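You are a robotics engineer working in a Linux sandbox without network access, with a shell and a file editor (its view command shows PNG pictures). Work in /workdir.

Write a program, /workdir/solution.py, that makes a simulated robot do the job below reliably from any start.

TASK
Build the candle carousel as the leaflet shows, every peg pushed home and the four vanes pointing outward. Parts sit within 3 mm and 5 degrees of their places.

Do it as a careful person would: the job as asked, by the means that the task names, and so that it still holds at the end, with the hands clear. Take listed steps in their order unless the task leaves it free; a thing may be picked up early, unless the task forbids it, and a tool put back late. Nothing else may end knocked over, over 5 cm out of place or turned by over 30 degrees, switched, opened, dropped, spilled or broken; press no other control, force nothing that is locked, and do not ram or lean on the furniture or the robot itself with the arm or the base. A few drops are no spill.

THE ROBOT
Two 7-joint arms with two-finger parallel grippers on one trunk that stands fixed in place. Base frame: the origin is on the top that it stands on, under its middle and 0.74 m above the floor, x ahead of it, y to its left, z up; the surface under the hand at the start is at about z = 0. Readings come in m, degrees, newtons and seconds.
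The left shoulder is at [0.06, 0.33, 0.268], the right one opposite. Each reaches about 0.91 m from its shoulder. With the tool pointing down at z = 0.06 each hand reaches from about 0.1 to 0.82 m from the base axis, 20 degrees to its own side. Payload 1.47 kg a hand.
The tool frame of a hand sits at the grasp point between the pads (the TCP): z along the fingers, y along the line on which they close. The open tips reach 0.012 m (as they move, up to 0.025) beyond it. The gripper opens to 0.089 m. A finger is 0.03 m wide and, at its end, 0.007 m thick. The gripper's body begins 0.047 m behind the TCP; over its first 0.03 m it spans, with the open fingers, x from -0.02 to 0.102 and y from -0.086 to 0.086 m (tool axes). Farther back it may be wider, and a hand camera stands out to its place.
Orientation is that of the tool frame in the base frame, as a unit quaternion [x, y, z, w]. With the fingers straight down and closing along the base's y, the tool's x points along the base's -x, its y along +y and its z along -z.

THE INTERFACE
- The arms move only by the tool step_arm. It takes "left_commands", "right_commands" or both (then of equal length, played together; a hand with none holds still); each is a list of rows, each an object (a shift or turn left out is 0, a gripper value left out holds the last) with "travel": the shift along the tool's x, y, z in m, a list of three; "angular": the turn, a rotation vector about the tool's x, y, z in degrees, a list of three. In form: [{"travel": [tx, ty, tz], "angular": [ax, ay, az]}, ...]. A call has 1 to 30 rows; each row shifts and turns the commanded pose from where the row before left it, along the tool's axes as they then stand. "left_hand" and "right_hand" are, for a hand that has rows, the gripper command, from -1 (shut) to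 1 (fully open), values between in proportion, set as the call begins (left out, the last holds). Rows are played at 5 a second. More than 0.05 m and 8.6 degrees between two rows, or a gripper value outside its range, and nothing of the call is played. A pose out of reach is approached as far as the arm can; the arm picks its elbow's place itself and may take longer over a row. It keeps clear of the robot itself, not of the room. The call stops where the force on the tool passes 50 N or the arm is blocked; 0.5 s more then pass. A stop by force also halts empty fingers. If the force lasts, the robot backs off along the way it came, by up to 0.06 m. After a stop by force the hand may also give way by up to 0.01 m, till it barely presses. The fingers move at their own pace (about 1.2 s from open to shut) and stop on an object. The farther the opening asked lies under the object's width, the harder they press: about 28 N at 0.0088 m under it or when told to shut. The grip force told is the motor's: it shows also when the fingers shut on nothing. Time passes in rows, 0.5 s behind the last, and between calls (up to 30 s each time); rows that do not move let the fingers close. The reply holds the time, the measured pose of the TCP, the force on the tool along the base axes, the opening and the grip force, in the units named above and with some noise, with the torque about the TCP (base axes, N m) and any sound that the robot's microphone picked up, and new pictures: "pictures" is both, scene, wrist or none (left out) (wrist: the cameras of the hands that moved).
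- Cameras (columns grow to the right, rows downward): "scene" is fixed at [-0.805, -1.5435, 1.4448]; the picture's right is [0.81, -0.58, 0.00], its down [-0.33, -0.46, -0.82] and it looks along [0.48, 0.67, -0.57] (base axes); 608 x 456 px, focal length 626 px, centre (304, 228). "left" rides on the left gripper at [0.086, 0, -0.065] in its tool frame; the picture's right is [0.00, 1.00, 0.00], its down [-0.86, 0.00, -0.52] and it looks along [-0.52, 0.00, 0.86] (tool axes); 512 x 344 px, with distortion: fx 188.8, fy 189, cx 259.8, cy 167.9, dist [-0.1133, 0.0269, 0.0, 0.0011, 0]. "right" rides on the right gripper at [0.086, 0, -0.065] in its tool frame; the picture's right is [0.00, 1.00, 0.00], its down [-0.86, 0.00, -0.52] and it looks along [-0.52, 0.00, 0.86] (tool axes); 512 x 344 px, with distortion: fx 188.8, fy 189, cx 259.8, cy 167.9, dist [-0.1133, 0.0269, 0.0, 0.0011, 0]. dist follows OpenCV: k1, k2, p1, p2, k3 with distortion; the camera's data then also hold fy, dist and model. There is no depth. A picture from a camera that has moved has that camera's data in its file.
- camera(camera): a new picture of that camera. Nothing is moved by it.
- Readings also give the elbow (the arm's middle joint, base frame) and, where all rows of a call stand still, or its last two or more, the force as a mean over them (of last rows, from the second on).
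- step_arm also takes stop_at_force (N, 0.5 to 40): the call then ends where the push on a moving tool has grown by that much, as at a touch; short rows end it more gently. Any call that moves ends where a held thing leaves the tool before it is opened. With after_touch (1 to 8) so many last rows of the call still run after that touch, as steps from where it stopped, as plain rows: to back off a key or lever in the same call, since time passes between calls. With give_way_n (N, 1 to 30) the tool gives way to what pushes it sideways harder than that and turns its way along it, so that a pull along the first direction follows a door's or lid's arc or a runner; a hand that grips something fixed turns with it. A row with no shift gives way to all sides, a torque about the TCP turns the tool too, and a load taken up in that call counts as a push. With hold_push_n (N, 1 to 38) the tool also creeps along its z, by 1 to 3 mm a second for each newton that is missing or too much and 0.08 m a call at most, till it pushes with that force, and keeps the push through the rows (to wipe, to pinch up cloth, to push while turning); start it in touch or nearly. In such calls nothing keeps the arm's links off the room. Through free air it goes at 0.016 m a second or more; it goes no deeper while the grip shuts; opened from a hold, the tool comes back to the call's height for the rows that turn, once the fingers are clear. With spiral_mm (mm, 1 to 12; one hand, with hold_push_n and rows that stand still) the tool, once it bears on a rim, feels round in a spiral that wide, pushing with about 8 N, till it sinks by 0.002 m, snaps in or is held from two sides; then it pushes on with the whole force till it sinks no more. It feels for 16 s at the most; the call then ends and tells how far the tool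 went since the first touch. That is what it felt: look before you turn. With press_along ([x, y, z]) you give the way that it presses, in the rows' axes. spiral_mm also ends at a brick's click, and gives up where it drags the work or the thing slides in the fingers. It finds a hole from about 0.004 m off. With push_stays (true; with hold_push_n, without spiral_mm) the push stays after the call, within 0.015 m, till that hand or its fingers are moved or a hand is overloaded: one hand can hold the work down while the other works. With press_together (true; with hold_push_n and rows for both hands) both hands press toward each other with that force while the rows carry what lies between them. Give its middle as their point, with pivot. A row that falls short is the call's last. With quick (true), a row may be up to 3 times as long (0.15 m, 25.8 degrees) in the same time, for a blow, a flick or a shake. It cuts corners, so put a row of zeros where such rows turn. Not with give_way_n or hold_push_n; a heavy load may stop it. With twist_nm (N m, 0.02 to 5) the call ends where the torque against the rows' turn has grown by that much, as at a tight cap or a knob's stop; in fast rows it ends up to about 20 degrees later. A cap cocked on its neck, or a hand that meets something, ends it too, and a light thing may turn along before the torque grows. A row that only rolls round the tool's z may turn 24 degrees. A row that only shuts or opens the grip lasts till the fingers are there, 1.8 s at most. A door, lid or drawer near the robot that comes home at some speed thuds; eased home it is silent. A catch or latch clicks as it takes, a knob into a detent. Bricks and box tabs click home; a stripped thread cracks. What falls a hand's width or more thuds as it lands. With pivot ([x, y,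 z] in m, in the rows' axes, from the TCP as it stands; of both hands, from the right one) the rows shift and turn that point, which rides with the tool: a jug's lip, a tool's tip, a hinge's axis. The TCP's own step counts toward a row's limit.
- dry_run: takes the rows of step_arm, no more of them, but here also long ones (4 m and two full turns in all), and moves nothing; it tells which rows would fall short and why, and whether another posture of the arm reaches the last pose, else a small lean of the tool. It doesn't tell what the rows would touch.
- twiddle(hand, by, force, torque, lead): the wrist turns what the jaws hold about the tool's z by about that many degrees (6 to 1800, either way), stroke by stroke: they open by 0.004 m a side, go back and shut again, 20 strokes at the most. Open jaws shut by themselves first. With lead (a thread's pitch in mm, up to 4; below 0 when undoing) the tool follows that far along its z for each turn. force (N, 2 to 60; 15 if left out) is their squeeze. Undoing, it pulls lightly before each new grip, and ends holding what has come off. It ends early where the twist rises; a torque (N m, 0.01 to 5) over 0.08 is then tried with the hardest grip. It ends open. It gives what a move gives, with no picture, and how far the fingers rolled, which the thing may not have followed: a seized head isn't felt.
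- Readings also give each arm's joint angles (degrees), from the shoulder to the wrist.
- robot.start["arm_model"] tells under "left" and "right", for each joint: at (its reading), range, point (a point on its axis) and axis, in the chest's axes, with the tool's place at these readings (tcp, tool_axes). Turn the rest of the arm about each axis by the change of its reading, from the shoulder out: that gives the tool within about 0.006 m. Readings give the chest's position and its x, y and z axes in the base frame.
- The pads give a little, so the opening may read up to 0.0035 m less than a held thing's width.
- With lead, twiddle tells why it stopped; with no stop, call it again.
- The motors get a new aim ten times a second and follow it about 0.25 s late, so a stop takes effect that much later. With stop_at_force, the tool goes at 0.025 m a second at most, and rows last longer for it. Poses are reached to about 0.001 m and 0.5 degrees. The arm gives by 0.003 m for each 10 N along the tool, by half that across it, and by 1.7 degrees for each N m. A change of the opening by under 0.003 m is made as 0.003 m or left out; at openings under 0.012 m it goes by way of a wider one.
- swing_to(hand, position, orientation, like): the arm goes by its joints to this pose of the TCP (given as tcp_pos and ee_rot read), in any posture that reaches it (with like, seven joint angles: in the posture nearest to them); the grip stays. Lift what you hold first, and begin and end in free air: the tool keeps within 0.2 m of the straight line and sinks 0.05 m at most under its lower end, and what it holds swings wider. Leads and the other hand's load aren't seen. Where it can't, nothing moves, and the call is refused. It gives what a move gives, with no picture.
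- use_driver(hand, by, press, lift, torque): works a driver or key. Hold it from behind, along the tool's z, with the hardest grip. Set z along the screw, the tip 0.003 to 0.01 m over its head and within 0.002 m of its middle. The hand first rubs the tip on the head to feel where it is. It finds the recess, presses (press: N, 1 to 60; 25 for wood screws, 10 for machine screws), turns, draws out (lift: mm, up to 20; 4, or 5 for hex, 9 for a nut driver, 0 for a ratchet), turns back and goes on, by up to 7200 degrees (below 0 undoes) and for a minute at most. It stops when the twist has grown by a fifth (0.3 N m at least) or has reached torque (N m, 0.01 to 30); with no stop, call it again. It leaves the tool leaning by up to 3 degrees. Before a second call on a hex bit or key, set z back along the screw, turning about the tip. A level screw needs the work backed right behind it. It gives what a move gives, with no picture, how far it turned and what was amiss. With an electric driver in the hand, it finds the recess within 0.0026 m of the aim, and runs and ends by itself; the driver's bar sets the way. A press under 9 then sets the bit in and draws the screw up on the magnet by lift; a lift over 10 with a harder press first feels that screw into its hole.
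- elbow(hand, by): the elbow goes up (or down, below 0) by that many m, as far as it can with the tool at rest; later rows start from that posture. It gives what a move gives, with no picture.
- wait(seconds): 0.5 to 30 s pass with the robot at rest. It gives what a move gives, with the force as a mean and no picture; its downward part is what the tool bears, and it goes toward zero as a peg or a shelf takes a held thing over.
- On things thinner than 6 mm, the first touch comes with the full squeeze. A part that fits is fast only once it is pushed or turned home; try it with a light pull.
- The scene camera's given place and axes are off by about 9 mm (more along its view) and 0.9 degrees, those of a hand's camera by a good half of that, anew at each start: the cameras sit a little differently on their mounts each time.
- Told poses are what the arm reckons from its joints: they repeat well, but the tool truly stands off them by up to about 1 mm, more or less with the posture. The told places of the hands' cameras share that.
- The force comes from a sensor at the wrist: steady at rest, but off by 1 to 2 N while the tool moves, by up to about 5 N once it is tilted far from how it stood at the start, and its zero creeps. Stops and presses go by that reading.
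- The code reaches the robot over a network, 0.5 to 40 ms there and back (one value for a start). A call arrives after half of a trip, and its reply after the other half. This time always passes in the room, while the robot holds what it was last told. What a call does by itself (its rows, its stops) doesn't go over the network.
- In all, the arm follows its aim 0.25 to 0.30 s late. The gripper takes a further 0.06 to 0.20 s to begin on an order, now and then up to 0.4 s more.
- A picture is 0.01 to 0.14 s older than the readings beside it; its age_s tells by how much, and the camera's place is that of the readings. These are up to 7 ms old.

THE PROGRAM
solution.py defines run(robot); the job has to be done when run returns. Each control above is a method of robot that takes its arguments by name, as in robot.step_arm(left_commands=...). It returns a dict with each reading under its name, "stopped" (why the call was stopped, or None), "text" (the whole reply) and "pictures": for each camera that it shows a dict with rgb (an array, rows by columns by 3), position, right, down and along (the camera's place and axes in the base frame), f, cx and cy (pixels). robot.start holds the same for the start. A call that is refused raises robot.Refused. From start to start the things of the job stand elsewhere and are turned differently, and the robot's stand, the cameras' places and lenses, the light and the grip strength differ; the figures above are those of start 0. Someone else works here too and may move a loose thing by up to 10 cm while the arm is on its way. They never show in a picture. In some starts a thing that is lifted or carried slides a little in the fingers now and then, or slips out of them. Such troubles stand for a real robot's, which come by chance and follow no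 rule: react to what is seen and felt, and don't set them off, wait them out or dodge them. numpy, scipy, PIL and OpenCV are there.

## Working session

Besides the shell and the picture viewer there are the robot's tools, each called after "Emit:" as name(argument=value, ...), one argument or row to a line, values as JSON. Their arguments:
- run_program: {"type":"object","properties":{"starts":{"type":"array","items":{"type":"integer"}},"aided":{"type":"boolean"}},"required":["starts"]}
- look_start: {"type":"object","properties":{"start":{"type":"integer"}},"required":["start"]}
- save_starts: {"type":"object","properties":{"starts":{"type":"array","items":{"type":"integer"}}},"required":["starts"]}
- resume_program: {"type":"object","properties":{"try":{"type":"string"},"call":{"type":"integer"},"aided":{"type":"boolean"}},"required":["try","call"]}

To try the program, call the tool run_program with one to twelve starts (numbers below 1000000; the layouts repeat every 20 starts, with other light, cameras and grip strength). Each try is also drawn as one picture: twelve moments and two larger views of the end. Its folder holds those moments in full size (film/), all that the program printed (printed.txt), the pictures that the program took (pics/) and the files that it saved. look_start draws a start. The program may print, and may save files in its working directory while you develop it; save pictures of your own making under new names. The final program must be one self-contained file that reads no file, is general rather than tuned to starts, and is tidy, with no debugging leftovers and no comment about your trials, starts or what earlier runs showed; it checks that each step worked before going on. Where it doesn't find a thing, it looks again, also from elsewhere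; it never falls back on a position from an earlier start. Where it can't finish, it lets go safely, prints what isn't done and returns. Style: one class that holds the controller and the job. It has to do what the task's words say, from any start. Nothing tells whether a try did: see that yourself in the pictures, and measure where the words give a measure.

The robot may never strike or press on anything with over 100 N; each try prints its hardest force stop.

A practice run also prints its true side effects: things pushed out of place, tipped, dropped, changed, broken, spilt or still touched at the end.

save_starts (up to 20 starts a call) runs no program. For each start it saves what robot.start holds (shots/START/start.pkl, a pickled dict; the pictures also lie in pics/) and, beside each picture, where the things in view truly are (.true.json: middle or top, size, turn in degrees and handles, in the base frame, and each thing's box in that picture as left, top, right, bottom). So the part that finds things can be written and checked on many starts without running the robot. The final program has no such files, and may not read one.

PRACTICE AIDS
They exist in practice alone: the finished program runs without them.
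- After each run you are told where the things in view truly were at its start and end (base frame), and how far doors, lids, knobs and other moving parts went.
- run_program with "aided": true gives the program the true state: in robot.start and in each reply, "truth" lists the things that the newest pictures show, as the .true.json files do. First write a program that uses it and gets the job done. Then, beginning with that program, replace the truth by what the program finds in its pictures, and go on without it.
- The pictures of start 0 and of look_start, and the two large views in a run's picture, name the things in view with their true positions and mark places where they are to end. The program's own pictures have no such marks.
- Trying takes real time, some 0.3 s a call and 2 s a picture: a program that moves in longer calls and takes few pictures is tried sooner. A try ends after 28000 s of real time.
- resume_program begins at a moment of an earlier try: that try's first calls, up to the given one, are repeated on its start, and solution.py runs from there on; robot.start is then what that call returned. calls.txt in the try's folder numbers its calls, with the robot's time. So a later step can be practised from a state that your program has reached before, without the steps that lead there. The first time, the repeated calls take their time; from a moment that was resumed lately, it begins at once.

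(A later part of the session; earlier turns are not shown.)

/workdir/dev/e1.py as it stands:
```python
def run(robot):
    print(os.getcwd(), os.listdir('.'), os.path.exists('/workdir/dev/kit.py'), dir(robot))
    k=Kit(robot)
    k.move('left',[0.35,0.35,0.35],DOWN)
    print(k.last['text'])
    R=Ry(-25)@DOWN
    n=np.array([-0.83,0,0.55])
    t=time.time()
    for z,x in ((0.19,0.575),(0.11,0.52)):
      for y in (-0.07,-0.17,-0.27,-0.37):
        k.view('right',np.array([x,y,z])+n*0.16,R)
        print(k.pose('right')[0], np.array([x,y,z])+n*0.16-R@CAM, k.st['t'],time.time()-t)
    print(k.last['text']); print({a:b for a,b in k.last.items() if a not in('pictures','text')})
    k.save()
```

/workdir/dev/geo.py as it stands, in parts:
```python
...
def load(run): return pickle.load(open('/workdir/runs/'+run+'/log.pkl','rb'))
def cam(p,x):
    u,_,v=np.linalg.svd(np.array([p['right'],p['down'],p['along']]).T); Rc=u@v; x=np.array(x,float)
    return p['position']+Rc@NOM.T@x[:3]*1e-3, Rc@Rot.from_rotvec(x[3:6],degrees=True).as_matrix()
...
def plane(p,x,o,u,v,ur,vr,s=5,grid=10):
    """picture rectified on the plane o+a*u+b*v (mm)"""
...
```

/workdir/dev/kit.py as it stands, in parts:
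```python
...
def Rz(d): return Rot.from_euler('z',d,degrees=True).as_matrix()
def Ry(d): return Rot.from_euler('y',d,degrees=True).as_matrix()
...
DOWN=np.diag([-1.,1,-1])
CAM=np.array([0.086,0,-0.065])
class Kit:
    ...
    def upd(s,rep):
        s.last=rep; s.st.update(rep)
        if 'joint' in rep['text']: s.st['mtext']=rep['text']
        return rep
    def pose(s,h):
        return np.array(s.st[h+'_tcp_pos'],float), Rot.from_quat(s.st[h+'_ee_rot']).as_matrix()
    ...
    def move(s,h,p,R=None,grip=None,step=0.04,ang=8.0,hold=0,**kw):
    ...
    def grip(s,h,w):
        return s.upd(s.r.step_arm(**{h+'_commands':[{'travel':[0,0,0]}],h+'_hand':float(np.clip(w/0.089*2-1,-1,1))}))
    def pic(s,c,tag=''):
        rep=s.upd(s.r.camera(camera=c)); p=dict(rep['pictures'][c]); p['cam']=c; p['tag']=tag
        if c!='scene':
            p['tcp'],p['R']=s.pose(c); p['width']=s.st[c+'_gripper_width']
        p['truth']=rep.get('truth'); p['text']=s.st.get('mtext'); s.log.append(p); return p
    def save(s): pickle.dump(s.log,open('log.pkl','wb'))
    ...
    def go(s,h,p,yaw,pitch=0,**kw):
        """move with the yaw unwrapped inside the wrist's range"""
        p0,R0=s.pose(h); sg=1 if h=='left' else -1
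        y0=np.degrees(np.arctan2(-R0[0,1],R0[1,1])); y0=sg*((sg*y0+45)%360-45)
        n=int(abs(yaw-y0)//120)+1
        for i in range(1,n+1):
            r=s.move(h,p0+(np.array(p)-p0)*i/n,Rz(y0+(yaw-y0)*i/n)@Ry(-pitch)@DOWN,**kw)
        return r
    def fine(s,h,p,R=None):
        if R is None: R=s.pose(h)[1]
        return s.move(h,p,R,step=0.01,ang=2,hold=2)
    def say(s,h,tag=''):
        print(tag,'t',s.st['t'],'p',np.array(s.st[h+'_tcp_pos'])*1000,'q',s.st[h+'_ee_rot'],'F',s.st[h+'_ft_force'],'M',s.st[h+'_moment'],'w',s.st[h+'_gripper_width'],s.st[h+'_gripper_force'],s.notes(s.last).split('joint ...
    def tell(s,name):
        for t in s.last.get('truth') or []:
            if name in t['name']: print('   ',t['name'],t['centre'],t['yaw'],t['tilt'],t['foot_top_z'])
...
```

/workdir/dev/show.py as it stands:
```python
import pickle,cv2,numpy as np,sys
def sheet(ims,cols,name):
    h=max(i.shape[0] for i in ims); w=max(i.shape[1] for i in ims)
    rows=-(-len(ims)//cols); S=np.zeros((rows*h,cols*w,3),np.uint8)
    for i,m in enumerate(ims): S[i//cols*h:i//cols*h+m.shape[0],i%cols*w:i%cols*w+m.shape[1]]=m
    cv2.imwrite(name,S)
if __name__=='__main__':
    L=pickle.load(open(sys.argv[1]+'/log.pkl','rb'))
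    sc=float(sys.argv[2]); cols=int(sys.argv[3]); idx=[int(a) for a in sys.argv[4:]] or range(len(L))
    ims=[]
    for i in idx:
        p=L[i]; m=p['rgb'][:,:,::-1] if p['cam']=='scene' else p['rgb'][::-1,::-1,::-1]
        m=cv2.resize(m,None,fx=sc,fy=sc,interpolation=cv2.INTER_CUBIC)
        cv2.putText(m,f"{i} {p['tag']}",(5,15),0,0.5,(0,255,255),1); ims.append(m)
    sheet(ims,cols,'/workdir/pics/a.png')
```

View /workdir/pics/a.png

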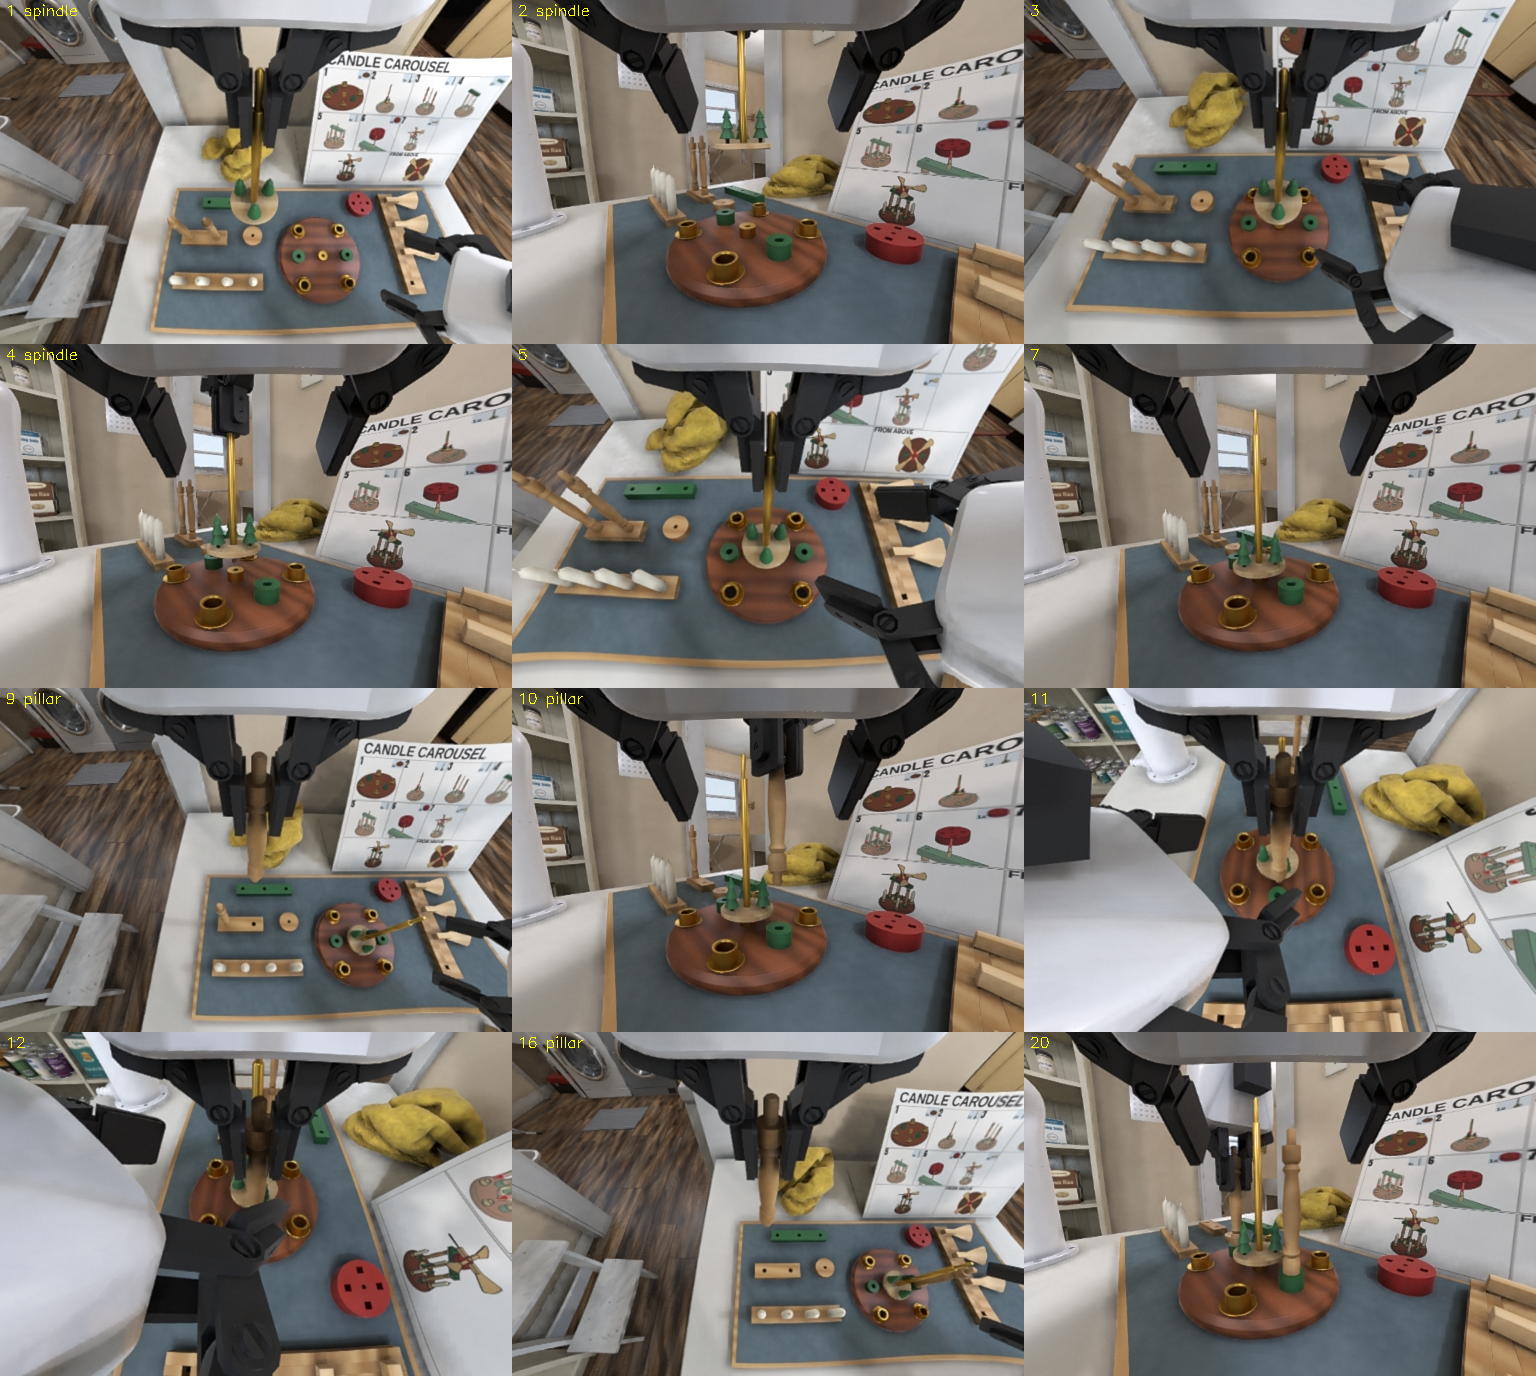

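```bash
cd /workdir; cat >> dev/kit.py <<'E'
    def dz(s,h,d,n=1,hold=2,**kw):
        R=s.pose(h)[1]
        s.upd(s.r.step_arm(**{h+'_commands':[{'travel':(R.T@[0,0,d/n]).tolist()}]*n+[{'travel':[0,0,0]}]*hold},**kw)); s.say(h)
    def down(s,h,n,d,fmax=15):
        t=0
        for i in range(n):
            s.dz(h,-d); t+=d
            if s.st[h+'_ft_force'][2]>fmax or s.last['stopped']: break
        return t
    def pick(s,h,p,yaw,name,w=0.035,pitch=0,top=0.33):
        R=Rz(yaw)@Ry(-pitch)@DOWN
        s.go(h,[p[0],p[1],top],yaw,pitch); s.grip(h,w); s.move(h,[p[0],p[1],p[2]+0.04],R); s.fine(h,p,R); s.fine(h,p,R); s.pic(h,'open'); s.grip(h,0); s.say(h,'grip')
        s.move(h,np.array(p)+[0,0,0.02],step=0.005); s.say(h,'lift'); s.move(h,[p[0],p[1],top]); s.pic(h,name); s.tell(name)
E
python3 - <<'E'
s=open('/workdir/dev/kit.py').read()
s=s.replace("""'p',np.array(s.st[h+'_tcp_pos'])*1000,'q',s.st[h+'_ee_rot'],'F',s.st[h+'_ft_force'],'M',s.st[h+'_moment'],'w',s.st[h+'_gripper_width'],s.st[h+'_gripper_force'],""","""'p',np.array(s.st[h+'_tcp_pos'])*1000,'F',s.st[h+'_ft_force'],'M',s.st[h+'_moment'],'w',s.st[h+'_gripper_width'],""")
open('/workdir/dev/kit.py','w').write(s)
E
cat > dev/e5.py <<'E'
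import sys; sys.path.insert(0,'/workdir/dev')
from kit import *
def run(robot):
    k=Kit(robot); h='left'
    R=Rz(270)@DOWN
    k.move(h,[0.325,0.075,0.19],R); k.fine(h,[0.325,0.075,0.15],R); k.grip(h,0); k.say(h,'pull')
    for i in range(4): k.dz(h,0.002)
    k.pic('right'); k.tell('pillar')
    k.down(h,8,0.002,8)
    k.grip(h,0.035); k.move(h,[0.325,0.075,0.3],R); k.go(h,[0.35,0.15,0.33],90)
    k.pick(h,[0.445,0.215,0.039],90,'yoke',0.045)
    R=Rz(90)@DOWN
    k.go(h,[0.325,0.025,0.33],90); k.fine(h,[0.325,0.025,0.25],R); k.fine(h,[0.325,0.025,0.25],R); k.pic(h); k.pic('right'); k.tell('yoke')
    k.down(h,12,0.004,3); k.pic(h); k.pic('right'); k.tell('yoke')
    t=k.down(h,25,0.002,18); k.pic(h); k.pic('right'); k.tell('yoke')
    for i in range(7): k.dz(h,0.002)
    k.pic('right'); k.tell('yoke')
    k.down(h,10,0.002,10); k.dz(h,0.005)
    k.grip(h,0.045); k.move(h,[0.325,0.025,0.3],R);  k.pic('right'); k.pic(h); k.tell('yoke')
    k.pick(h,[0.28,0.165,0.09],90,'candle',0.035)
    R=Ry(-20)@DOWN
    k.save()
E
cp dev/e5.py solution.py
```

```text
(no output)
```

Emit:
resume_program(
  try="runs/006_start5",
  call=108,
  aided=true,
)

```text
start 5: the program ran to its end; ended at 236 s after 85 calls; force stops 0; side effects: carousel candle is still touched; picture: runs/007_start5/film.png
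truly, at the start (base frame, m): carousel base middle [0.325, 0.025, 0.028], turned -90.0 degrees; tree spindle middle [0.37, 0.165, 0.102], turned -90.0 degrees; turned pillar middle [0.365, 0.24, 0.082], turned -90.0 degrees; turned pillar middle [0.365, 0.295, 0.082], turned -90.0 degrees; yoke bar middle [0.445, 0.215, 0.02], turned -90.0 degrees; rotor hub middle [0.44, -0.09, 0.022], turned -90.0 degrees; wooden vane middle [0.134, -0.174, 0.011], turned 141.0 degrees; wooden vane middle [0.325, -0.203, 0.028], turned -90.0 degrees; wooden vane middle [0.385, -0.203, 0.028], turned -90.0 degrees; wooden vane middle [0.445, -0.203, 0.028], turned -90.0 degrees; carousel candle middle [0.28, 0.165, 0.05], turned -90.0 degrees; carousel candle middle [0.28, 0.21, 0.05], turned -90.0 degrees; carousel candle middle [0.28, 0.255, 0.05], turned -90.0 degrees; carousel candle middle [0.28, 0.3, 0.05], turned -90.0 degrees; leaflet middle [0.6, -0.175, 0.133], turned -90.0 degrees; parts board middle [0.34, 0.025, 0.014], turned -90.0 degrees
truly, at the end (base frame, m): carousel base middle [0.325, 0.025, 0.028], turned -90.0 degrees; tree spindle middle [0.325, 0.025, 0.118], turned -90.0 degrees; turned pillar middle [0.325, -0.025, 0.098], turned 1.0 degrees; turned pillar middle [0.325, 0.075, 0.098], turned -167.0 degrees; yoke bar middle [0.325, 0.025, 0.161], turned -90.0 degrees; rotor hub middle [0.44, -0.09, 0.022], turned -90.0 degrees; wooden vane middle [0.134, -0.174, 0.011], turned 141.0 degrees; wooden vane middle [0.325, -0.203, 0.027], turned -90.0 degrees; wooden vane middle [0.385, -0.203, 0.027], turned -90.0 degrees; wooden vane middle [0.445, -0.203, 0.027], turned -90.0 degrees; carousel candle middle [0.28, 0.166, 0.289], turned -90.0 degrees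; carousel candle middle [0.28, 0.21, 0.05], turned -90.0 degrees; carousel candle middle [0.28, 0.255, 0.05], turned -90.0 degrees; carousel candle middle [0.28, 0.3, 0.05], turned -90.0 degrees; parts board middle [0.34, 0.025, 0.014], turned -90.0 degrees; leaflet middle [0.6, -0.175, 0.133], turned -90.0 degrees
 p [326.7  23.9 210.2] F [-0.1, 0.6, 6.4] M [-0.16, 0.0, 0.01] w 0.0241 
    yoke bar [0.326, 0.025, 0.191] -90.0 1 [0.182, 0.2]
 t 197.1 p [326.8  23.5 210.2] F [0.0, 0.5, 9.5] M [-0.17, 0.02, 0.0] w 0.0241 
 t 198.3 p [327.3  22.6 209.9] F [0.0, 0.1, 12.3] M [-0.15, 0.03, 0.0] w 0.0241 
 t 199.4 p [327.9  21.7 209.9] F [0.0, -0.1, 15.5] M [-0.14, 0.02, 0.01] w 0.0241 
 t 200.6 p [328.2  21.8 209.9] F [0.0, -0.3, 18.2] M [-0.14, 0.0, 0.0] w 0.0241 
    yoke bar [0.328, 0.023, 0.191] -90.0 0 [0.183, 0.199]
 t 201.8 p [327.2  22.3 209.9] F [0.2, -0.1, 15.3] M [-0.17, 0.06, 0.01] w 0.0241 
 t 203.0 p [327.   23.1 210. ] F [0.2, 0.1, 12.6] M [-0.16, 0.05, 0.0] w 0.0241 
 t 204.1 p [326.5  23.6 210.1] F [0.1, 0.2, 9.7] M [-0.13, 0.04, 0.01] w 0.0241 
 t 205.3 p [326.2  23.8 210.1] F [0.1, 0.2, 7.1] M [-0.09, 0.03, 0.0] w 0.0241 
 t 206.4 p [325.6  24.9 209.9] F [0.1, 0.5, 3.3] M [-0.1, 0.0, 0.01] w 0.0241 
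 t 207.6 p [325.6  24.9 210. ] F [0.1, 0.6, 0.4] M [-0.1, 0.01, 0.0] w 0.0241 
 t 208.8 p [325.4  25.  211.9] F [0.4, 0.4, -0.4] M [-0.07, 0.06, 0.01] w 0.0241 
    yoke bar [0.325, 0.026, 0.193] -90.0 1 [0.184, 0.202]
 t 209.9 p [325.6  24.9 209.9] F [0.3, 0.5, -0.1] M [-0.08, 0.04, 0.0] w 0.0241 
 t 211.1 p [325.3  25.  207.8] F [0.2, 0.1, -0.1] M [-0.02, 0.04, 0.0] w 0.0241 
 t 212.3 p [325.2  25.  205.8] F [0.6, 0.2, -0.1] M [-0.04, 0.09, 0.01] w 0.0241 
 t 213.4 p [325.4  24.9 203.5] F [0.3, 0.1, -0.2] M [-0.03, 0.05, 0.01] w 0.0241 
 t 214.6 p [325.2  24.8 201.4] F [0.4, 0.4, 0.1] M [-0.07, 0.07, 0.0] w 0.0241 
 t 215.8 p [325.4  24.8 200.2] F [0.2, 0.3, 0.0] M [-0.06, 0.04, 0.01] w 0.0241 
 t 216.9 p [325.4  24.9 198. ] F [0.3, 0.3, 0.1] M [-0.04, 0.04, 0.01] w 0.0241 
 t 218.1 p [325.2  24.8 195.9] F [0.3, 0.2, -0.1] M [-0.04, 0.06, 0.01] w 0.0241 
 t 219.3 p [325.3  24.7 193.6] F [0.1, 0.6, 0.2] M [-0.1, 0.02, 0.0] w 0.0241 
 t 220.4 p [324.9  25.2 191.9] F [0.5, 0.5, -0.1] M [-0.09, 0.08, 0.01] w 0.0241 
 t 221.6 p [325.4  24.5 196.4] F [0.1, 0.4, -0.1] M [-0.07, 0.03, 0.0] w 0.0241 
    yoke bar [0.325, 0.025, 0.161] -90.0 0 [0.153, 0.169]
grip t 232.6 p [280.2 165.3  90.2] F [0.1, 0.2, 0.2] M [-0.04, 0.02, 0.0] w 0.014 
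lift t 234.0 p [280.6 165.  111. ] F [0.7, 0.5, 0.2] M [-0.09, 0.1, 0.0] w 0.014 
    carousel candle [0.28, 0.166, 0.289] -90.0 1 [0.251, 0.327]
    carousel candle [0.28, 0.21, 0.05] -90.0 0 [0.012, 0.087]
    carousel candle [0.28, 0.255, 0.05] -90.0 0 [0.012, 0.087]
    carousel candle [0.28, 0.3, 0.05] -90.0 0 [0.012, 0.087]
```

```bash
cd /workdir; head -42 runs/007_start5/printed.txt | cut -c1-170 | awk 'NR<22||NR>34';  python3 dev/show.py runs/007_start5 1 3 0 1 2 3 4 5 8 10 11 12 13
```

```text
pull t 144.7 p [325.2  74.8 149.8] F [0.5, 0.7, 0.3] M [-0.08, -0.07, 0.01] w 0.0157 
 t 145.9 p [325.1  75.  152. ] F [0.4, 0.1, -0.1] M [0.01, 0.01, 0.0] w 0.0157 
 t 147.1 p [325.5  74.8 153.9] F [0.4, -0.3, -0.2] M [0.05, 0.06, 0.0] w 0.0157 
 t 148.2 p [325.3  74.8 156. ] F [0.3, 0.1, -0.2] M [-0.01, 0.05, 0.0] w 0.0157 
 t 149.4 p [325.3  74.7 157.8] F [-0.2, 0.0, 0.0] M [0.01, -0.02, -0.01] w 0.0157 
    turned pillar [0.325, -0.025, 0.098] 1.0 0 [0.029, 0.167]
    turned pillar [0.325, 0.075, 0.106] -169.0 0 [0.037, 0.175]
 t 150.6 p [325.4  74.9 155.7] F [0.4, 0.4, 0.2] M [-0.06, 0.04, 0.0] w 0.0157 
 t 151.7 p [325.3  74.8 153.4] F [0.0, 0.2, 0.1] M [-0.04, -0.03, 0.0] w 0.0157 
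 t 152.9 p [325.4  75.  151.7] F [0.2, 0.1, 0.1] M [-0.03, -0.02, 0.0] w 0.0157 
 t 154.1 p [325.4  75.  150.2] F [0.4, 0.0, -0.1] M [-0.03, 0.01, 0.0] w 0.0157 
 t 155.2 p [325.8  74.7 149.8] F [-0.3, 0.5, 3.6] M [0.04, 0.06, 0.0] w 0.0157 
 t 156.4 p [326.   74.8 149.9] F [-1.3, 1.2, 8.4] M [0.08, 0.12, -0.01] w 0.0157 
SHORT left [0.325 0.075 0.3  ] [0.3242 0.076  0.2954]  [14.8, -24.6, 24.1, 127.5, 10.2, 75.1, 124.3]
grip t 174.1 p [445.2 214.6  39.1] F [0.5, 0.0, 0.5] M [-0.04, 0.03, 0.03] w 0.0241 
lift t 175.5 p [444.9 215.5  58.9] F [-0.2, 0.3, -0.7] M [-0.05, -0.02, 0.0] w 0.0241 
    yoke bar [0.444, 0.215, 0.311] -90.0 0 [0.303, 0.319]
    yoke bar [0.324, 0.026, 0.23] -90.0 1 [0.221, 0.239]
 t 184.3 p [325.2  24.8 245.9] F [0.2, 0.3, 0.1] M [-0.05, 0.04, 0.01] w 0.0241 
 t 185.5 p [325.4  24.7 241.4] F [-0.1, 0.0, -0.1] M [0.0, -0.02, 0.01] w 0.0241 
 t 186.6 p [325.2  24.4 237.5] F [0.1, 0.2, -0.3] M [-0.04, 0.02, 0.01] w 0.0241 
    yoke bar [0.328, 0.023, 0.191] -90.0 0 [0.183, 0.199]
 t 201.8 p [327.2  22.3 209.9] F [0.2, -0.1, 15.3] M [-0.17, 0.06, 0.01] w 0.0241 
 t 203.0 p [327.   23.1 210. ] F [0.2, 0.1, 12.6] M [-0.16, 0.05, 0.0] w 0.0241 
 t 204.1 p [326.5  23.6 210.1] F [0.1, 0.2, 9.7] M [-0.13, 0.04, 0.01] w 0.0241 
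 t 205.3 p [326.2  23.8 210.1] F [0.1, 0.2, 7.1] M [-0.09, 0.03, 0.0] w 0.0241 
 t 206.4 p [325.6  24.9 209.9] F [0.1, 0.5, 3.3] M [-0.1, 0.0, 0.01] w 0.0241 
 t 207.6 p [325.6  24.9 210. ] F [0.1, 0.6, 0.4] M [-0.1, 0.01, 0.0] w 0.0241 
 t 208.8 p [325.4  25.  211.9] F [0.4, 0.4, -0.4] M [-0.07, 0.06, 0.01] w 0.0241 
```

View /workdir/pics/a.png

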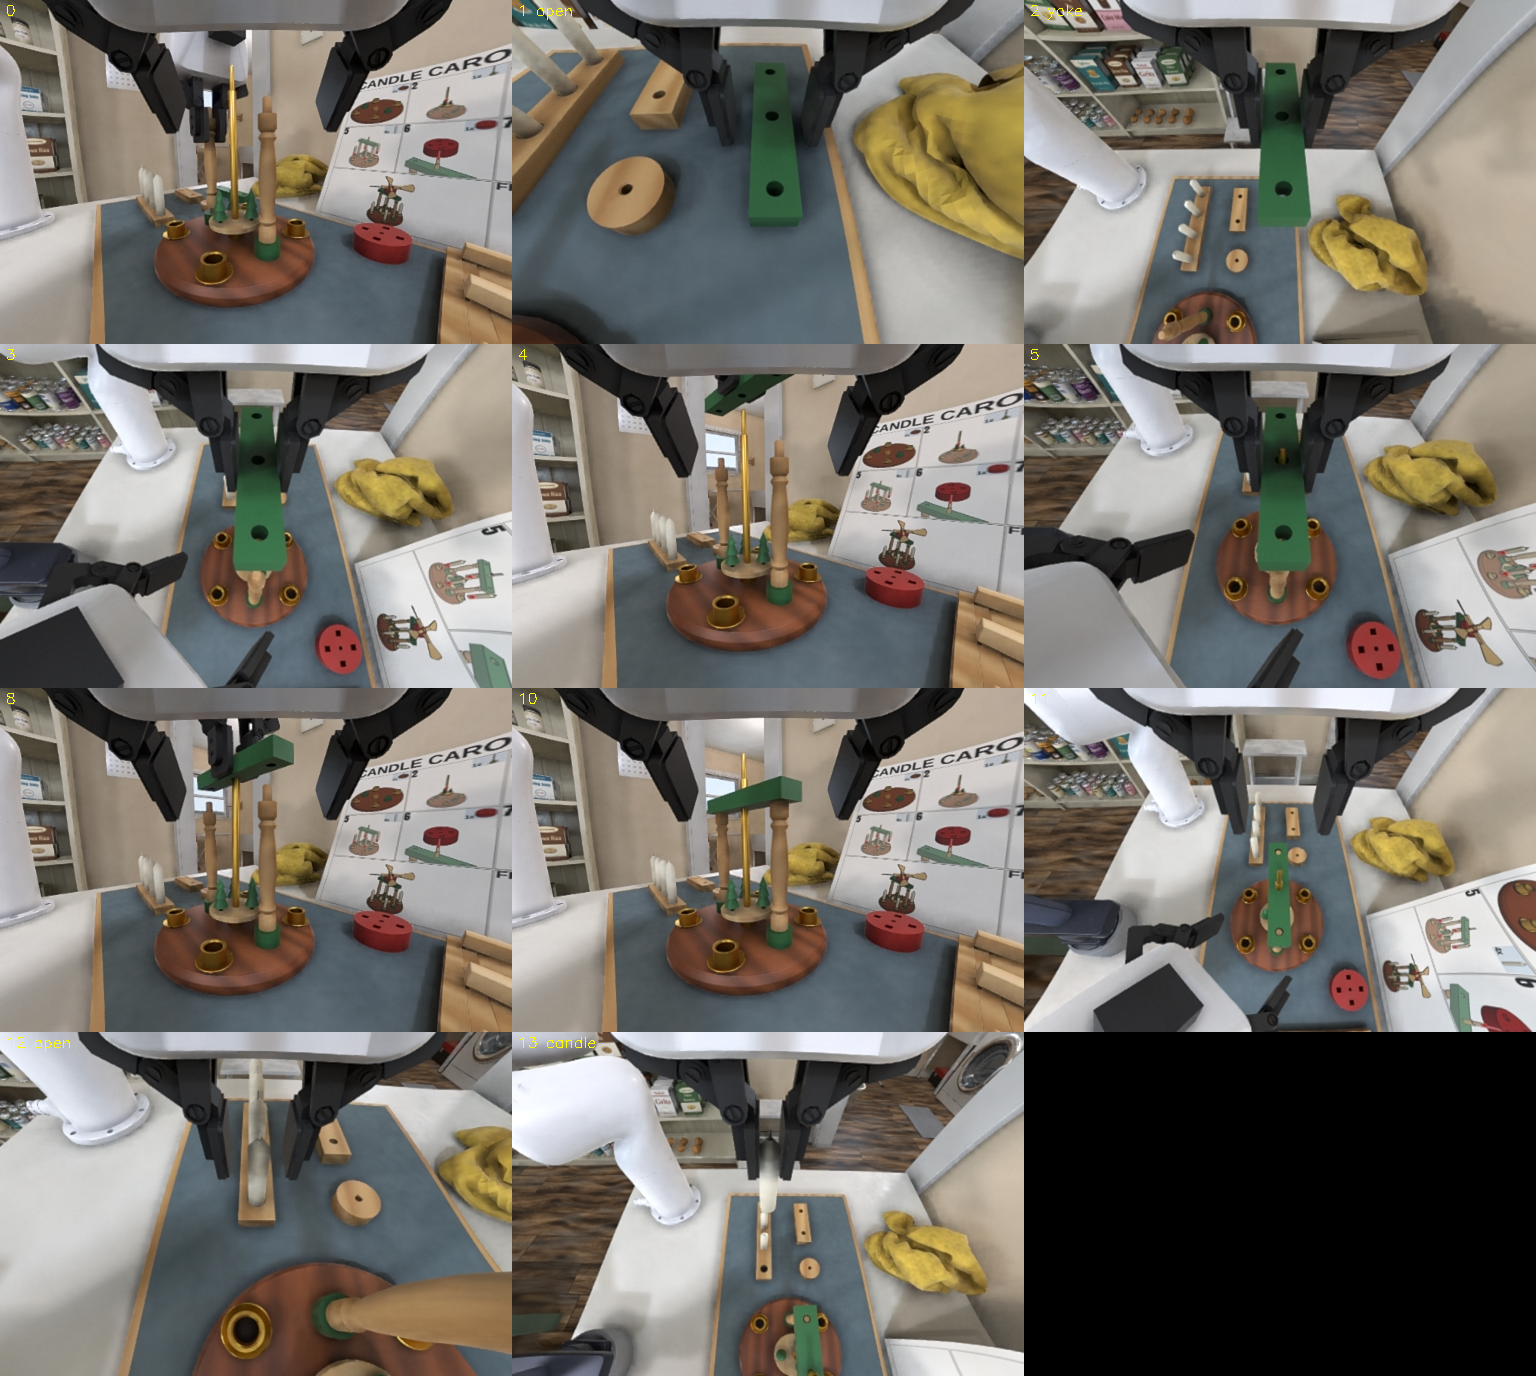

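```bash
cd /workdir; tail -1 runs/007_start5/calls.txt; cat > dev/e6.py <<'E'
import sys; sys.path.insert(0,'/workdir/dev')
from kit import *
def run(robot):
    k=Kit(robot); h='left'
    P=[0.274,0.068]
    k.go(h,P+[0.3],0); k.move(h,P+[0.16],DOWN); k.fine(h,P+[0.135],DOWN); k.fine(h,P+[0.135],DOWN); k.pic(h); k.pic('right'); k.tell('candle')
    k.down(h,18,0.002,3); k.pic('right'); k.tell('candle'); k.dz(h,0.002); k.grip(h,0.035); k.move(h,P+[0.3]); k.pic(h); k.tell('candle')
    k.move(h,[0.3,0.25,0.35])
    k.upd(robot.swing_to(hand='right',position=[0.28,-0.2,0.3],orientation=[0,1,0,0],like=[50,-20,-10,120,0,80,-140]))
    Rs=Rz(-50)@Ry(-50)@DOWN
    k.move(h,np.array([0.21,0.17,0.28])-Rs@CAM,Rs); k.say(h); print(k.st['left_joint angles'])
    h='right'
    k.pick(h,[0.44,-0.09,0.037],0,'hub',0.08)
    R=Rz(-45)@DOWN
    k.go(h,[0.325,0.025,0.3],-45); k.fine(h,[0.325,0.025,0.245],R); k.fine(h,[0.325,0.025,0.245],R); k.pic(h); k.pic('left'); k.tell('hub')
    k.down(h,22,0.002,3); k.pic(h); k.pic('left'); k.tell('hub'); k.dz(h,0.002); k.grip(h,0.08); k.move(h,[0.325,0.025,0.29],R); k.pic(h); k.pic('left'); k.tell('hub')
    k.pick(h,[0.325,-0.173,0.053],-90,'vane',0.035)
    d=np.array([-1,1,0])/2**.5; R=Rz(-135)@DOWN; d=-R[:,0]
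    c=np.array([0.325,0.025,0])+d*0.028
    k.go(h,c+[0,0,0.3],-135); k.fine(h,c+[0,0,0.27],R); k.pic('left'); k.fine(h,c+[0,0,0.25],R); k.pic(h); k.pic('left'); k.tell('vane')
    k.down(h,14,0.002,3); k.pic(h); k.pic('left'); k.tell('vane'); k.dz(h,0.002); k.grip(h,0.03); k.move(h,c+[0,0,0.29],R); k.pic(h); k.pic('left'); k.tell('vane'); k.tell('hub'); k.tell('spindle')
    k.save()
E
cp dev/e6.py solution.py
```

```text
193 235.8 s camera
```

Emit:
resume_program(
  try="runs/007_start5",
  call=193,
  aided=true,
)

```text
start 5: the program ran to its end; ended at 332 s after 89 calls; force stops 0; side effects: none; picture: runs/008_start5/film.png
truly, at the start (base frame, m): carousel base middle [0.325, 0.025, 0.028], turned -90.0 degrees; tree spindle middle [0.37, 0.165, 0.102], turned -90.0 degrees; turned pillar middle [0.365, 0.24, 0.082], turned -90.0 degrees; turned pillar middle [0.365, 0.295, 0.082], turned -90.0 degrees; yoke bar middle [0.445, 0.215, 0.02], turned -90.0 degrees; rotor hub middle [0.44, -0.09, 0.022], turned -90.0 degrees; wooden vane middle [0.134, -0.174, 0.011], turned 141.0 degrees; wooden vane middle [0.325, -0.203, 0.028], turned -90.0 degrees; wooden vane middle [0.385, -0.203, 0.028], turned -90.0 degrees; wooden vane middle [0.445, -0.203, 0.028], turned -90.0 degrees; carousel candle middle [0.28, 0.165, 0.05], turned -90.0 degrees; carousel candle middle [0.28, 0.21, 0.05], turned -90.0 degrees; carousel candle middle [0.28, 0.255, 0.05], turned -90.0 degrees; carousel candle middle [0.28, 0.3, 0.05], turned -90.0 degrees; leaflet middle [0.6, -0.175, 0.133], turned -90.0 degrees; parts board middle [0.34, 0.025, 0.014], turned -90.0 degrees
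truly, at the end (base frame, m): carousel base middle [0.325, 0.025, 0.028], turned -90.0 degrees; tree spindle middle [0.325, 0.025, 0.118], turned -91.0 degrees; turned pillar middle [0.325, -0.025, 0.098], turned 1.0 degrees; turned pillar middle [0.324, 0.075, 0.098], turned -166.0 degrees; yoke bar middle [0.325, 0.025, 0.161], turned -90.0 degrees; rotor hub middle [0.444, 0.019, 0.022], turned -99.0 degrees; wooden vane middle [0.134, -0.174, 0.011], turned 141.0 degrees; wooden vane middle [0.245, -0.082, 0.023], turned 62.0 degrees; wooden vane middle [0.385, -0.203, 0.027], turned -90.0 degrees; wooden vane middle [0.445, -0.203, 0.027], turned -90.0 degrees; carousel candle middle [0.273, 0.069, 0.066], turned 179.0 degrees; carousel candle middle [0.28, 0.21, 0.05], turned -90.0 degrees; carousel candle middle [0.28, 0.255, 0.05], turned -90.0 degrees; carousel candle middle [0.28, 0.3, 0.05], turned -90.0 degrees; parts board middle [0.34, 0.025, 0.014], turned -90.0 degrees; leaflet middle [0.6, -0.175, 0.133], turned -90.0 degrees
.8   53.6] F [-0.3, -0.6, 0.1] M [0.09, -0.04, 0.0] w 0.012 
lift t 305.2 p [ 324.9 -172.9   73. ] F [-0.5, -0.2, -0.4] M [0.03, -0.07, -0.01] w 0.012 
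    wooden vane [0.134, -0.174, 0.011] 141.0 168 [-0.008, 0.031]
    wooden vane [0.324, -0.202, 0.303] -90.0 6 [0.282, 0.324]
    wooden vane [0.385, -0.203, 0.027] -90.0 6 [0.006, 0.048]
    wooden vane [0.445, -0.203, 0.027] -90.0 6 [0.006, 0.048]
    wooden vane [0.134, -0.174, 0.011] 141.0 168 [-0.008, 0.031]
    wooden vane [0.284, -0.017, 0.223] -135.0 6 [0.203, 0.244]
    wooden vane [0.385, -0.203, 0.027] -90.0 6 [0.006, 0.048]
    wooden vane [0.445, -0.203, 0.027] -90.0 6 [0.006, 0.048]
 t 313.3 p [305.    4.9 247.9] F [0.0, -0.5, -0.2] M [0.08, 0.0, 0.01] w 0.012 
 t 314.4 p [305.1   4.9 246.3] F [0.0, -0.1, -0.2] M [0.01, 0.01, 0.0] w 0.012 
 t 315.6 p [305.2   5.1 243.9] F [-0.2, -0.5, -0.1] M [0.09, -0.01, 0.01] w 0.012 
 t 316.8 p [305.3   5.1 242.1] F [-0.2, -0.4, -0.1] M [0.07, -0.02, 0.0] w 0.012 
 t 317.9 p [305.2   5.3 240. ] F [0.0, -0.4, -0.1] M [0.07, 0.01, 0.0] w 0.012 
 t 319.1 p [305.1   5.  237.9] F [-0.1, -0.3, -0.3] M [0.05, -0.01, 0.0] w 0.012 
 t 320.3 p [305.2   4.9 236.9] F [-0.3, -0.5, 0.0] M [0.08, -0.04, -0.01] w 0.012 
 t 321.4 p [305.4   5.2 234.2] F [-0.1, -0.7, -0.4] M [0.11, -0.01, 0.0] w 0.012 
 t 322.6 p [305.3   5.3 232.2] F [0.0, -0.2, 0.0] M [0.04, 0.0, 0.0] w 0.012 
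 t 323.8 p [305.3   5.3 230.2] F [-0.4, -0.1, -0.4] M [0.0, -0.06, -0.01] w 0.012 
 t 324.9 p [305.5   5.4 228. ] F [-0.3, -0.3, 0.0] M [0.04, -0.05, 0.0] w 0.012 
 t 326.1 p [305.4   5.4 226.1] F [-0.4, -0.4, -0.2] M [0.07, -0.06, -0.01] w 0.012 
 t 327.2 p [305.4   5.2 223.8] F [-0.3, -0.3, -0.3] M [0.06, -0.03, 0.0] w 0.012 
 t 328.4 p [305.5   5.3 221.8] F [0.0, -0.5, 0.0] M [0.08, 0.01, -0.01] w 0.012 
    wooden vane [0.134, -0.174, 0.011] 141.0 168 [-0.008, 0.031]
    wooden vane [0.284, -0.016, 0.195] -135.0 6 [0.175, 0.216]
    wooden vane [0.385, -0.203, 0.027] -90.0 6 [0.006, 0.048]
    wooden vane [0.445, -0.203, 0.027] -90.0 6 [0.006, 0.048]
 t 329.6 p [305.5   5.4 223.9] F [-0.1, -0.7, 0.0] M [0.11, 0.0, 0.0] w 0.012 
    wooden vane [0.134, -0.174, 0.011] 141.0 168 [-0.008, 0.031]
    wooden vane [0.245, -0.082, 0.023] 62.0 168 [0.004, 0.043]
    wooden vane [0.385, -0.203, 0.027] -90.0 6 [0.006, 0.048]
    wooden vane [0.445, -0.203, 0.027] -90.0 6 [0.006, 0.048]
    rotor hub [0.444, 0.019, 0.022] -99.0 0 [0.012, 0.032]
    tree spindle [0.325, 0.025, 0.118] -91.0 0 [0.028, 0.208]
```

```bash
cd /workdir; grep -v -e '^ t .*F \[[^]]*, -\?0\.[0-9]\] M' -e 'candle \[0.28,' -e vane runs/008_start5/printed.txt | cut -c1-170;  python3 dev/show.py runs/008_start5 1 3 0 2 3 4 5 7 12 13 14 15 16 20
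```

```text
    carousel candle [0.271, 0.069, 0.094] 180.0 1 [0.057, 0.132]
 t 252.1 p [274.8  67.9 119.2] F [1.0, 0.1, 1.0] M [-0.15, 0.01, 0.01] w 0.014 
 t 253.3 p [274.9  67.9 118.7] F [1.8, -0.3, 2.7] M [-0.12, -0.03, 0.01] w 0.014 
 t 259.1 p [273.7  67.9 107. ] F [1.8, -1.6, 1.4] M [-0.08, -0.02, 0.01] w 0.014 
 t 260.3 p [274.1  67.7 105.8] F [0.8, -0.2, 3.5] M [-0.07, 0.03, 0.0] w 0.014 
    carousel candle [0.272, 0.069, 0.066] 180.0 1 [0.028, 0.103]
 t 261.5 p [273.5  68.4 106.3] F [1.9, -1.6, -1.1] M [-0.11, -0.05, 0.01] w 0.014 
    carousel candle [0.273, 0.069, 0.066] 179.0 0 [0.028, 0.103]
[71.6, -77.8, -27.1, 172.4, -49.4, 38.5, -149.8]
grip t 281.0 p [439.8 -89.9  37.4] F [-0.4, 0.0, 0.3] M [0.0, -0.04, 0.01] w 0.0571 
lift t 282.4 p [440.  -90.1  57.3] F [-0.2, -0.3, -0.7] M [0.06, -0.02, -0.01] w 0.0571 
    rotor hub [0.442, -0.09, 0.314] -90.0 0 [0.304, 0.324]
SHORT right [0.325 0.025 0.245] [0.3269 0.0251 0.2533]  [51.5, -6.4, 0.4, 120.0, 2.8, 65.5, -84.2]
SHORT right [0.325 0.025 0.245] [0.3286 0.0242 0.2467]  [51.4, -5.4, 0.8, 119.8, 1.4, 65.6, -82.7]
    rotor hub [0.329, 0.024, 0.231] -136.0 1 [0.22, 0.242]
 t 290.8 p [328.9  24.2 245.7] F [4.8, -3.3, 15.4] M [1.25, 1.56, -0.09] w 0.0571 
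    rotor hub [0.329, 0.025, 0.23] -136.0 1 [0.219, 0.241]
 t 292.0 p [328.8  24.4 246.3] F [5.5, -3.8, 14.4] M [1.27, 1.61, -0.07] w 0.0571 
SHORT right [0.325 0.025 0.29 ] [0.3258 0.0193 0.2742]  [51.7, -5.5, 2.3, 114.9, -2.6, 72.9, -78.3]
    rotor hub [0.444, 0.019, 0.022] -99.0 0 [0.012, 0.032]
SHORT right [ 0.325 -0.173  0.33 ] [ 0.324  -0.1667  0.3331]  [42.8, -34.6, -8.1, 130.7, -4.5, 82.2, -55.9]
grip t 303.9 p [ 325.4 -172.8   53.6] F [-0.3, -0.6, 0.1] M [0.09, -0.04, 0.0] w 0.012 
lift t 305.2 p [ 324.9 -172.9   73. ] F [-0.5, -0.2, -0.4] M [0.03, -0.07, -0.01] w 0.012 
    rotor hub [0.444, 0.019, 0.022] -99.0 0 [0.012, 0.032]
    tree spindle [0.325, 0.025, 0.118] -91.0 0 [0.028, 0.208]
```

View /workdir/pics/a.png

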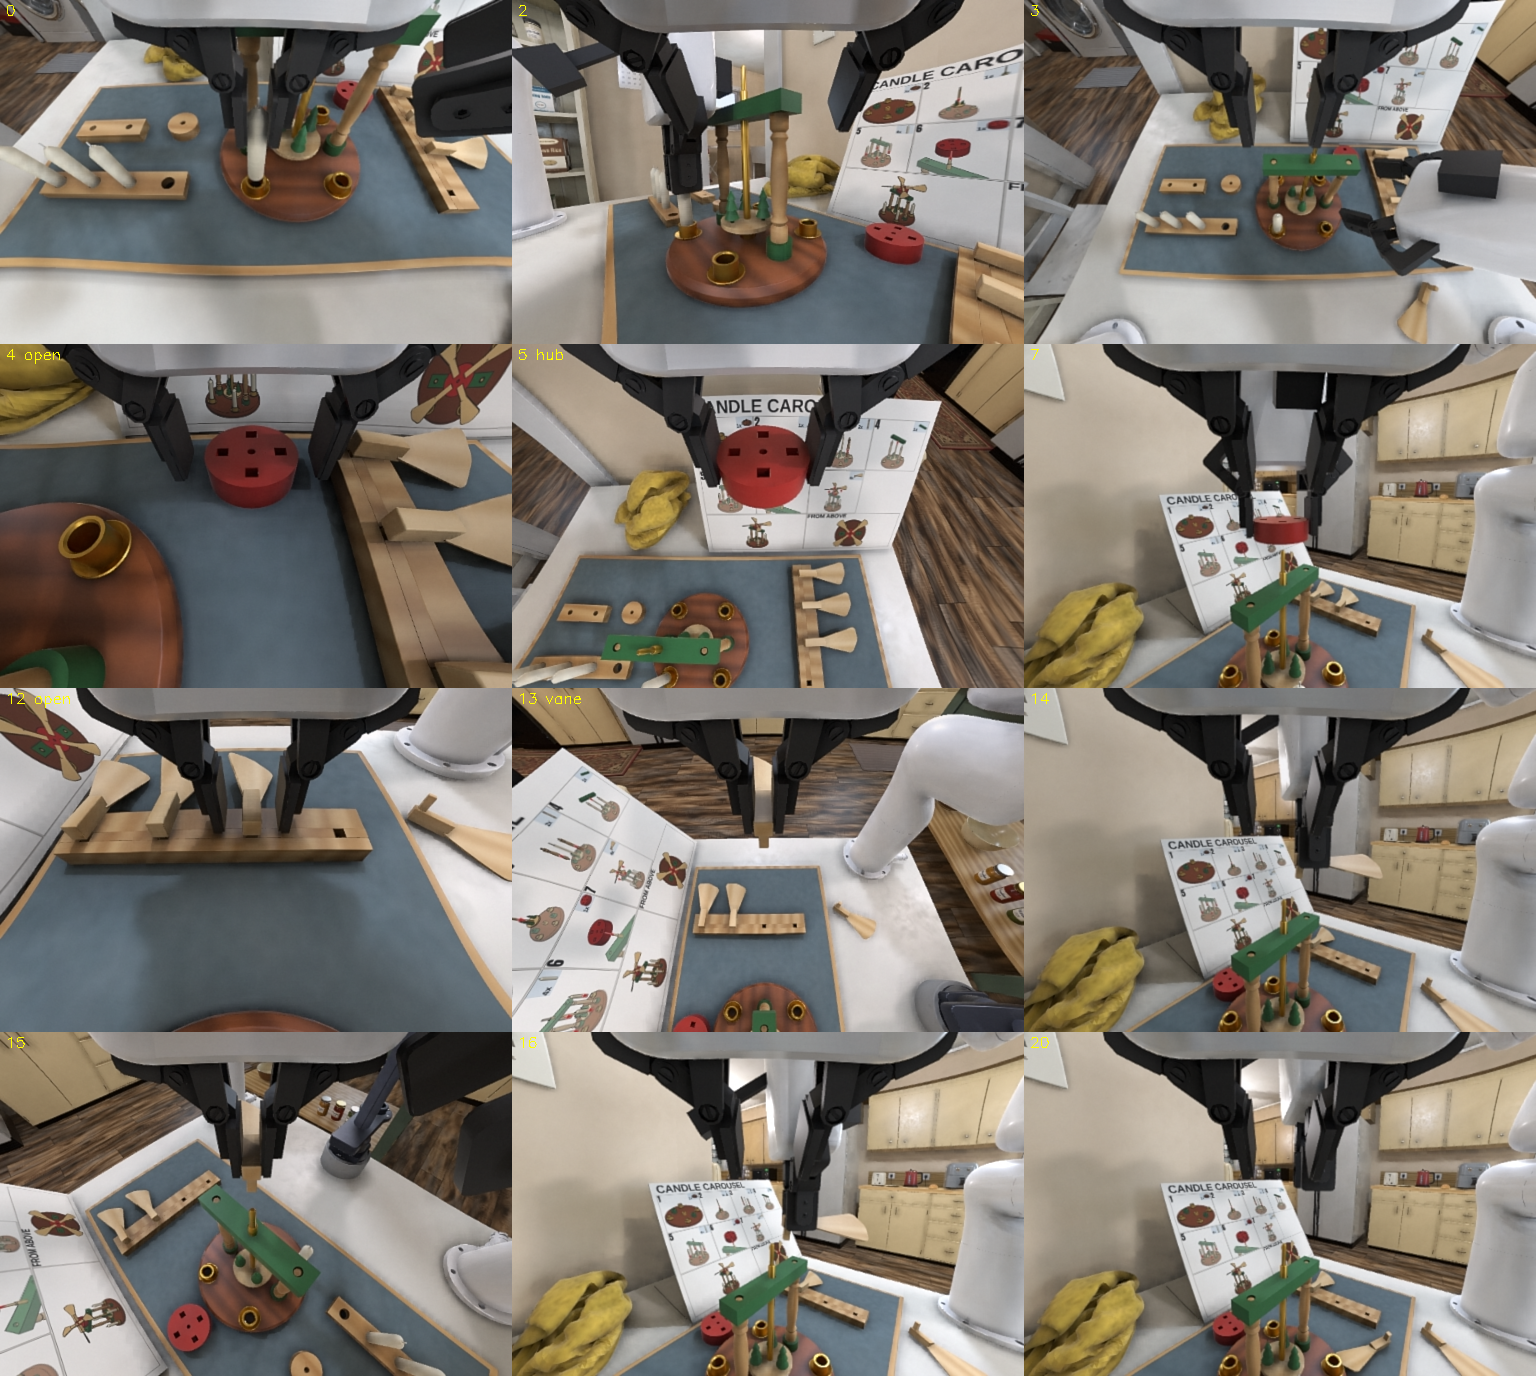

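```bash
cd /workdir/dev; python3 - <<'E'
from geo import *
x=[8.6,.25,-6.8,.1,.05,.6]
L6=load('006_start5');L7=load('007_start5');L8=load('008_start5')
def side(p,o,ur,vr,s=6):
    C,R=cam(p,x); d=np.array(o)*1e-3-C; d[2]=0; d/=np.linalg.norm(d)
    return plane(p,x,o,[d[1],-d[0],0],[0,0,1],ur,vr,s)
a=side(L7[4],[325,-25,0],(-20,20),(20,220)); b=side(L7[4],[325,25,0],(-35,35),(20,220)); c=side(L6[2],[325,28,81],(-35,35),(20,220)); d=side(L6[10],[325,-23,53],(-20,20),(20,220)); e=side(L8[2],[272,69,0],(-20,20),(20,220))
cv2.imwrite('../pics/a.png',np.hstack([a,b,c,d,e]))
E
```

```text
(no output)
```

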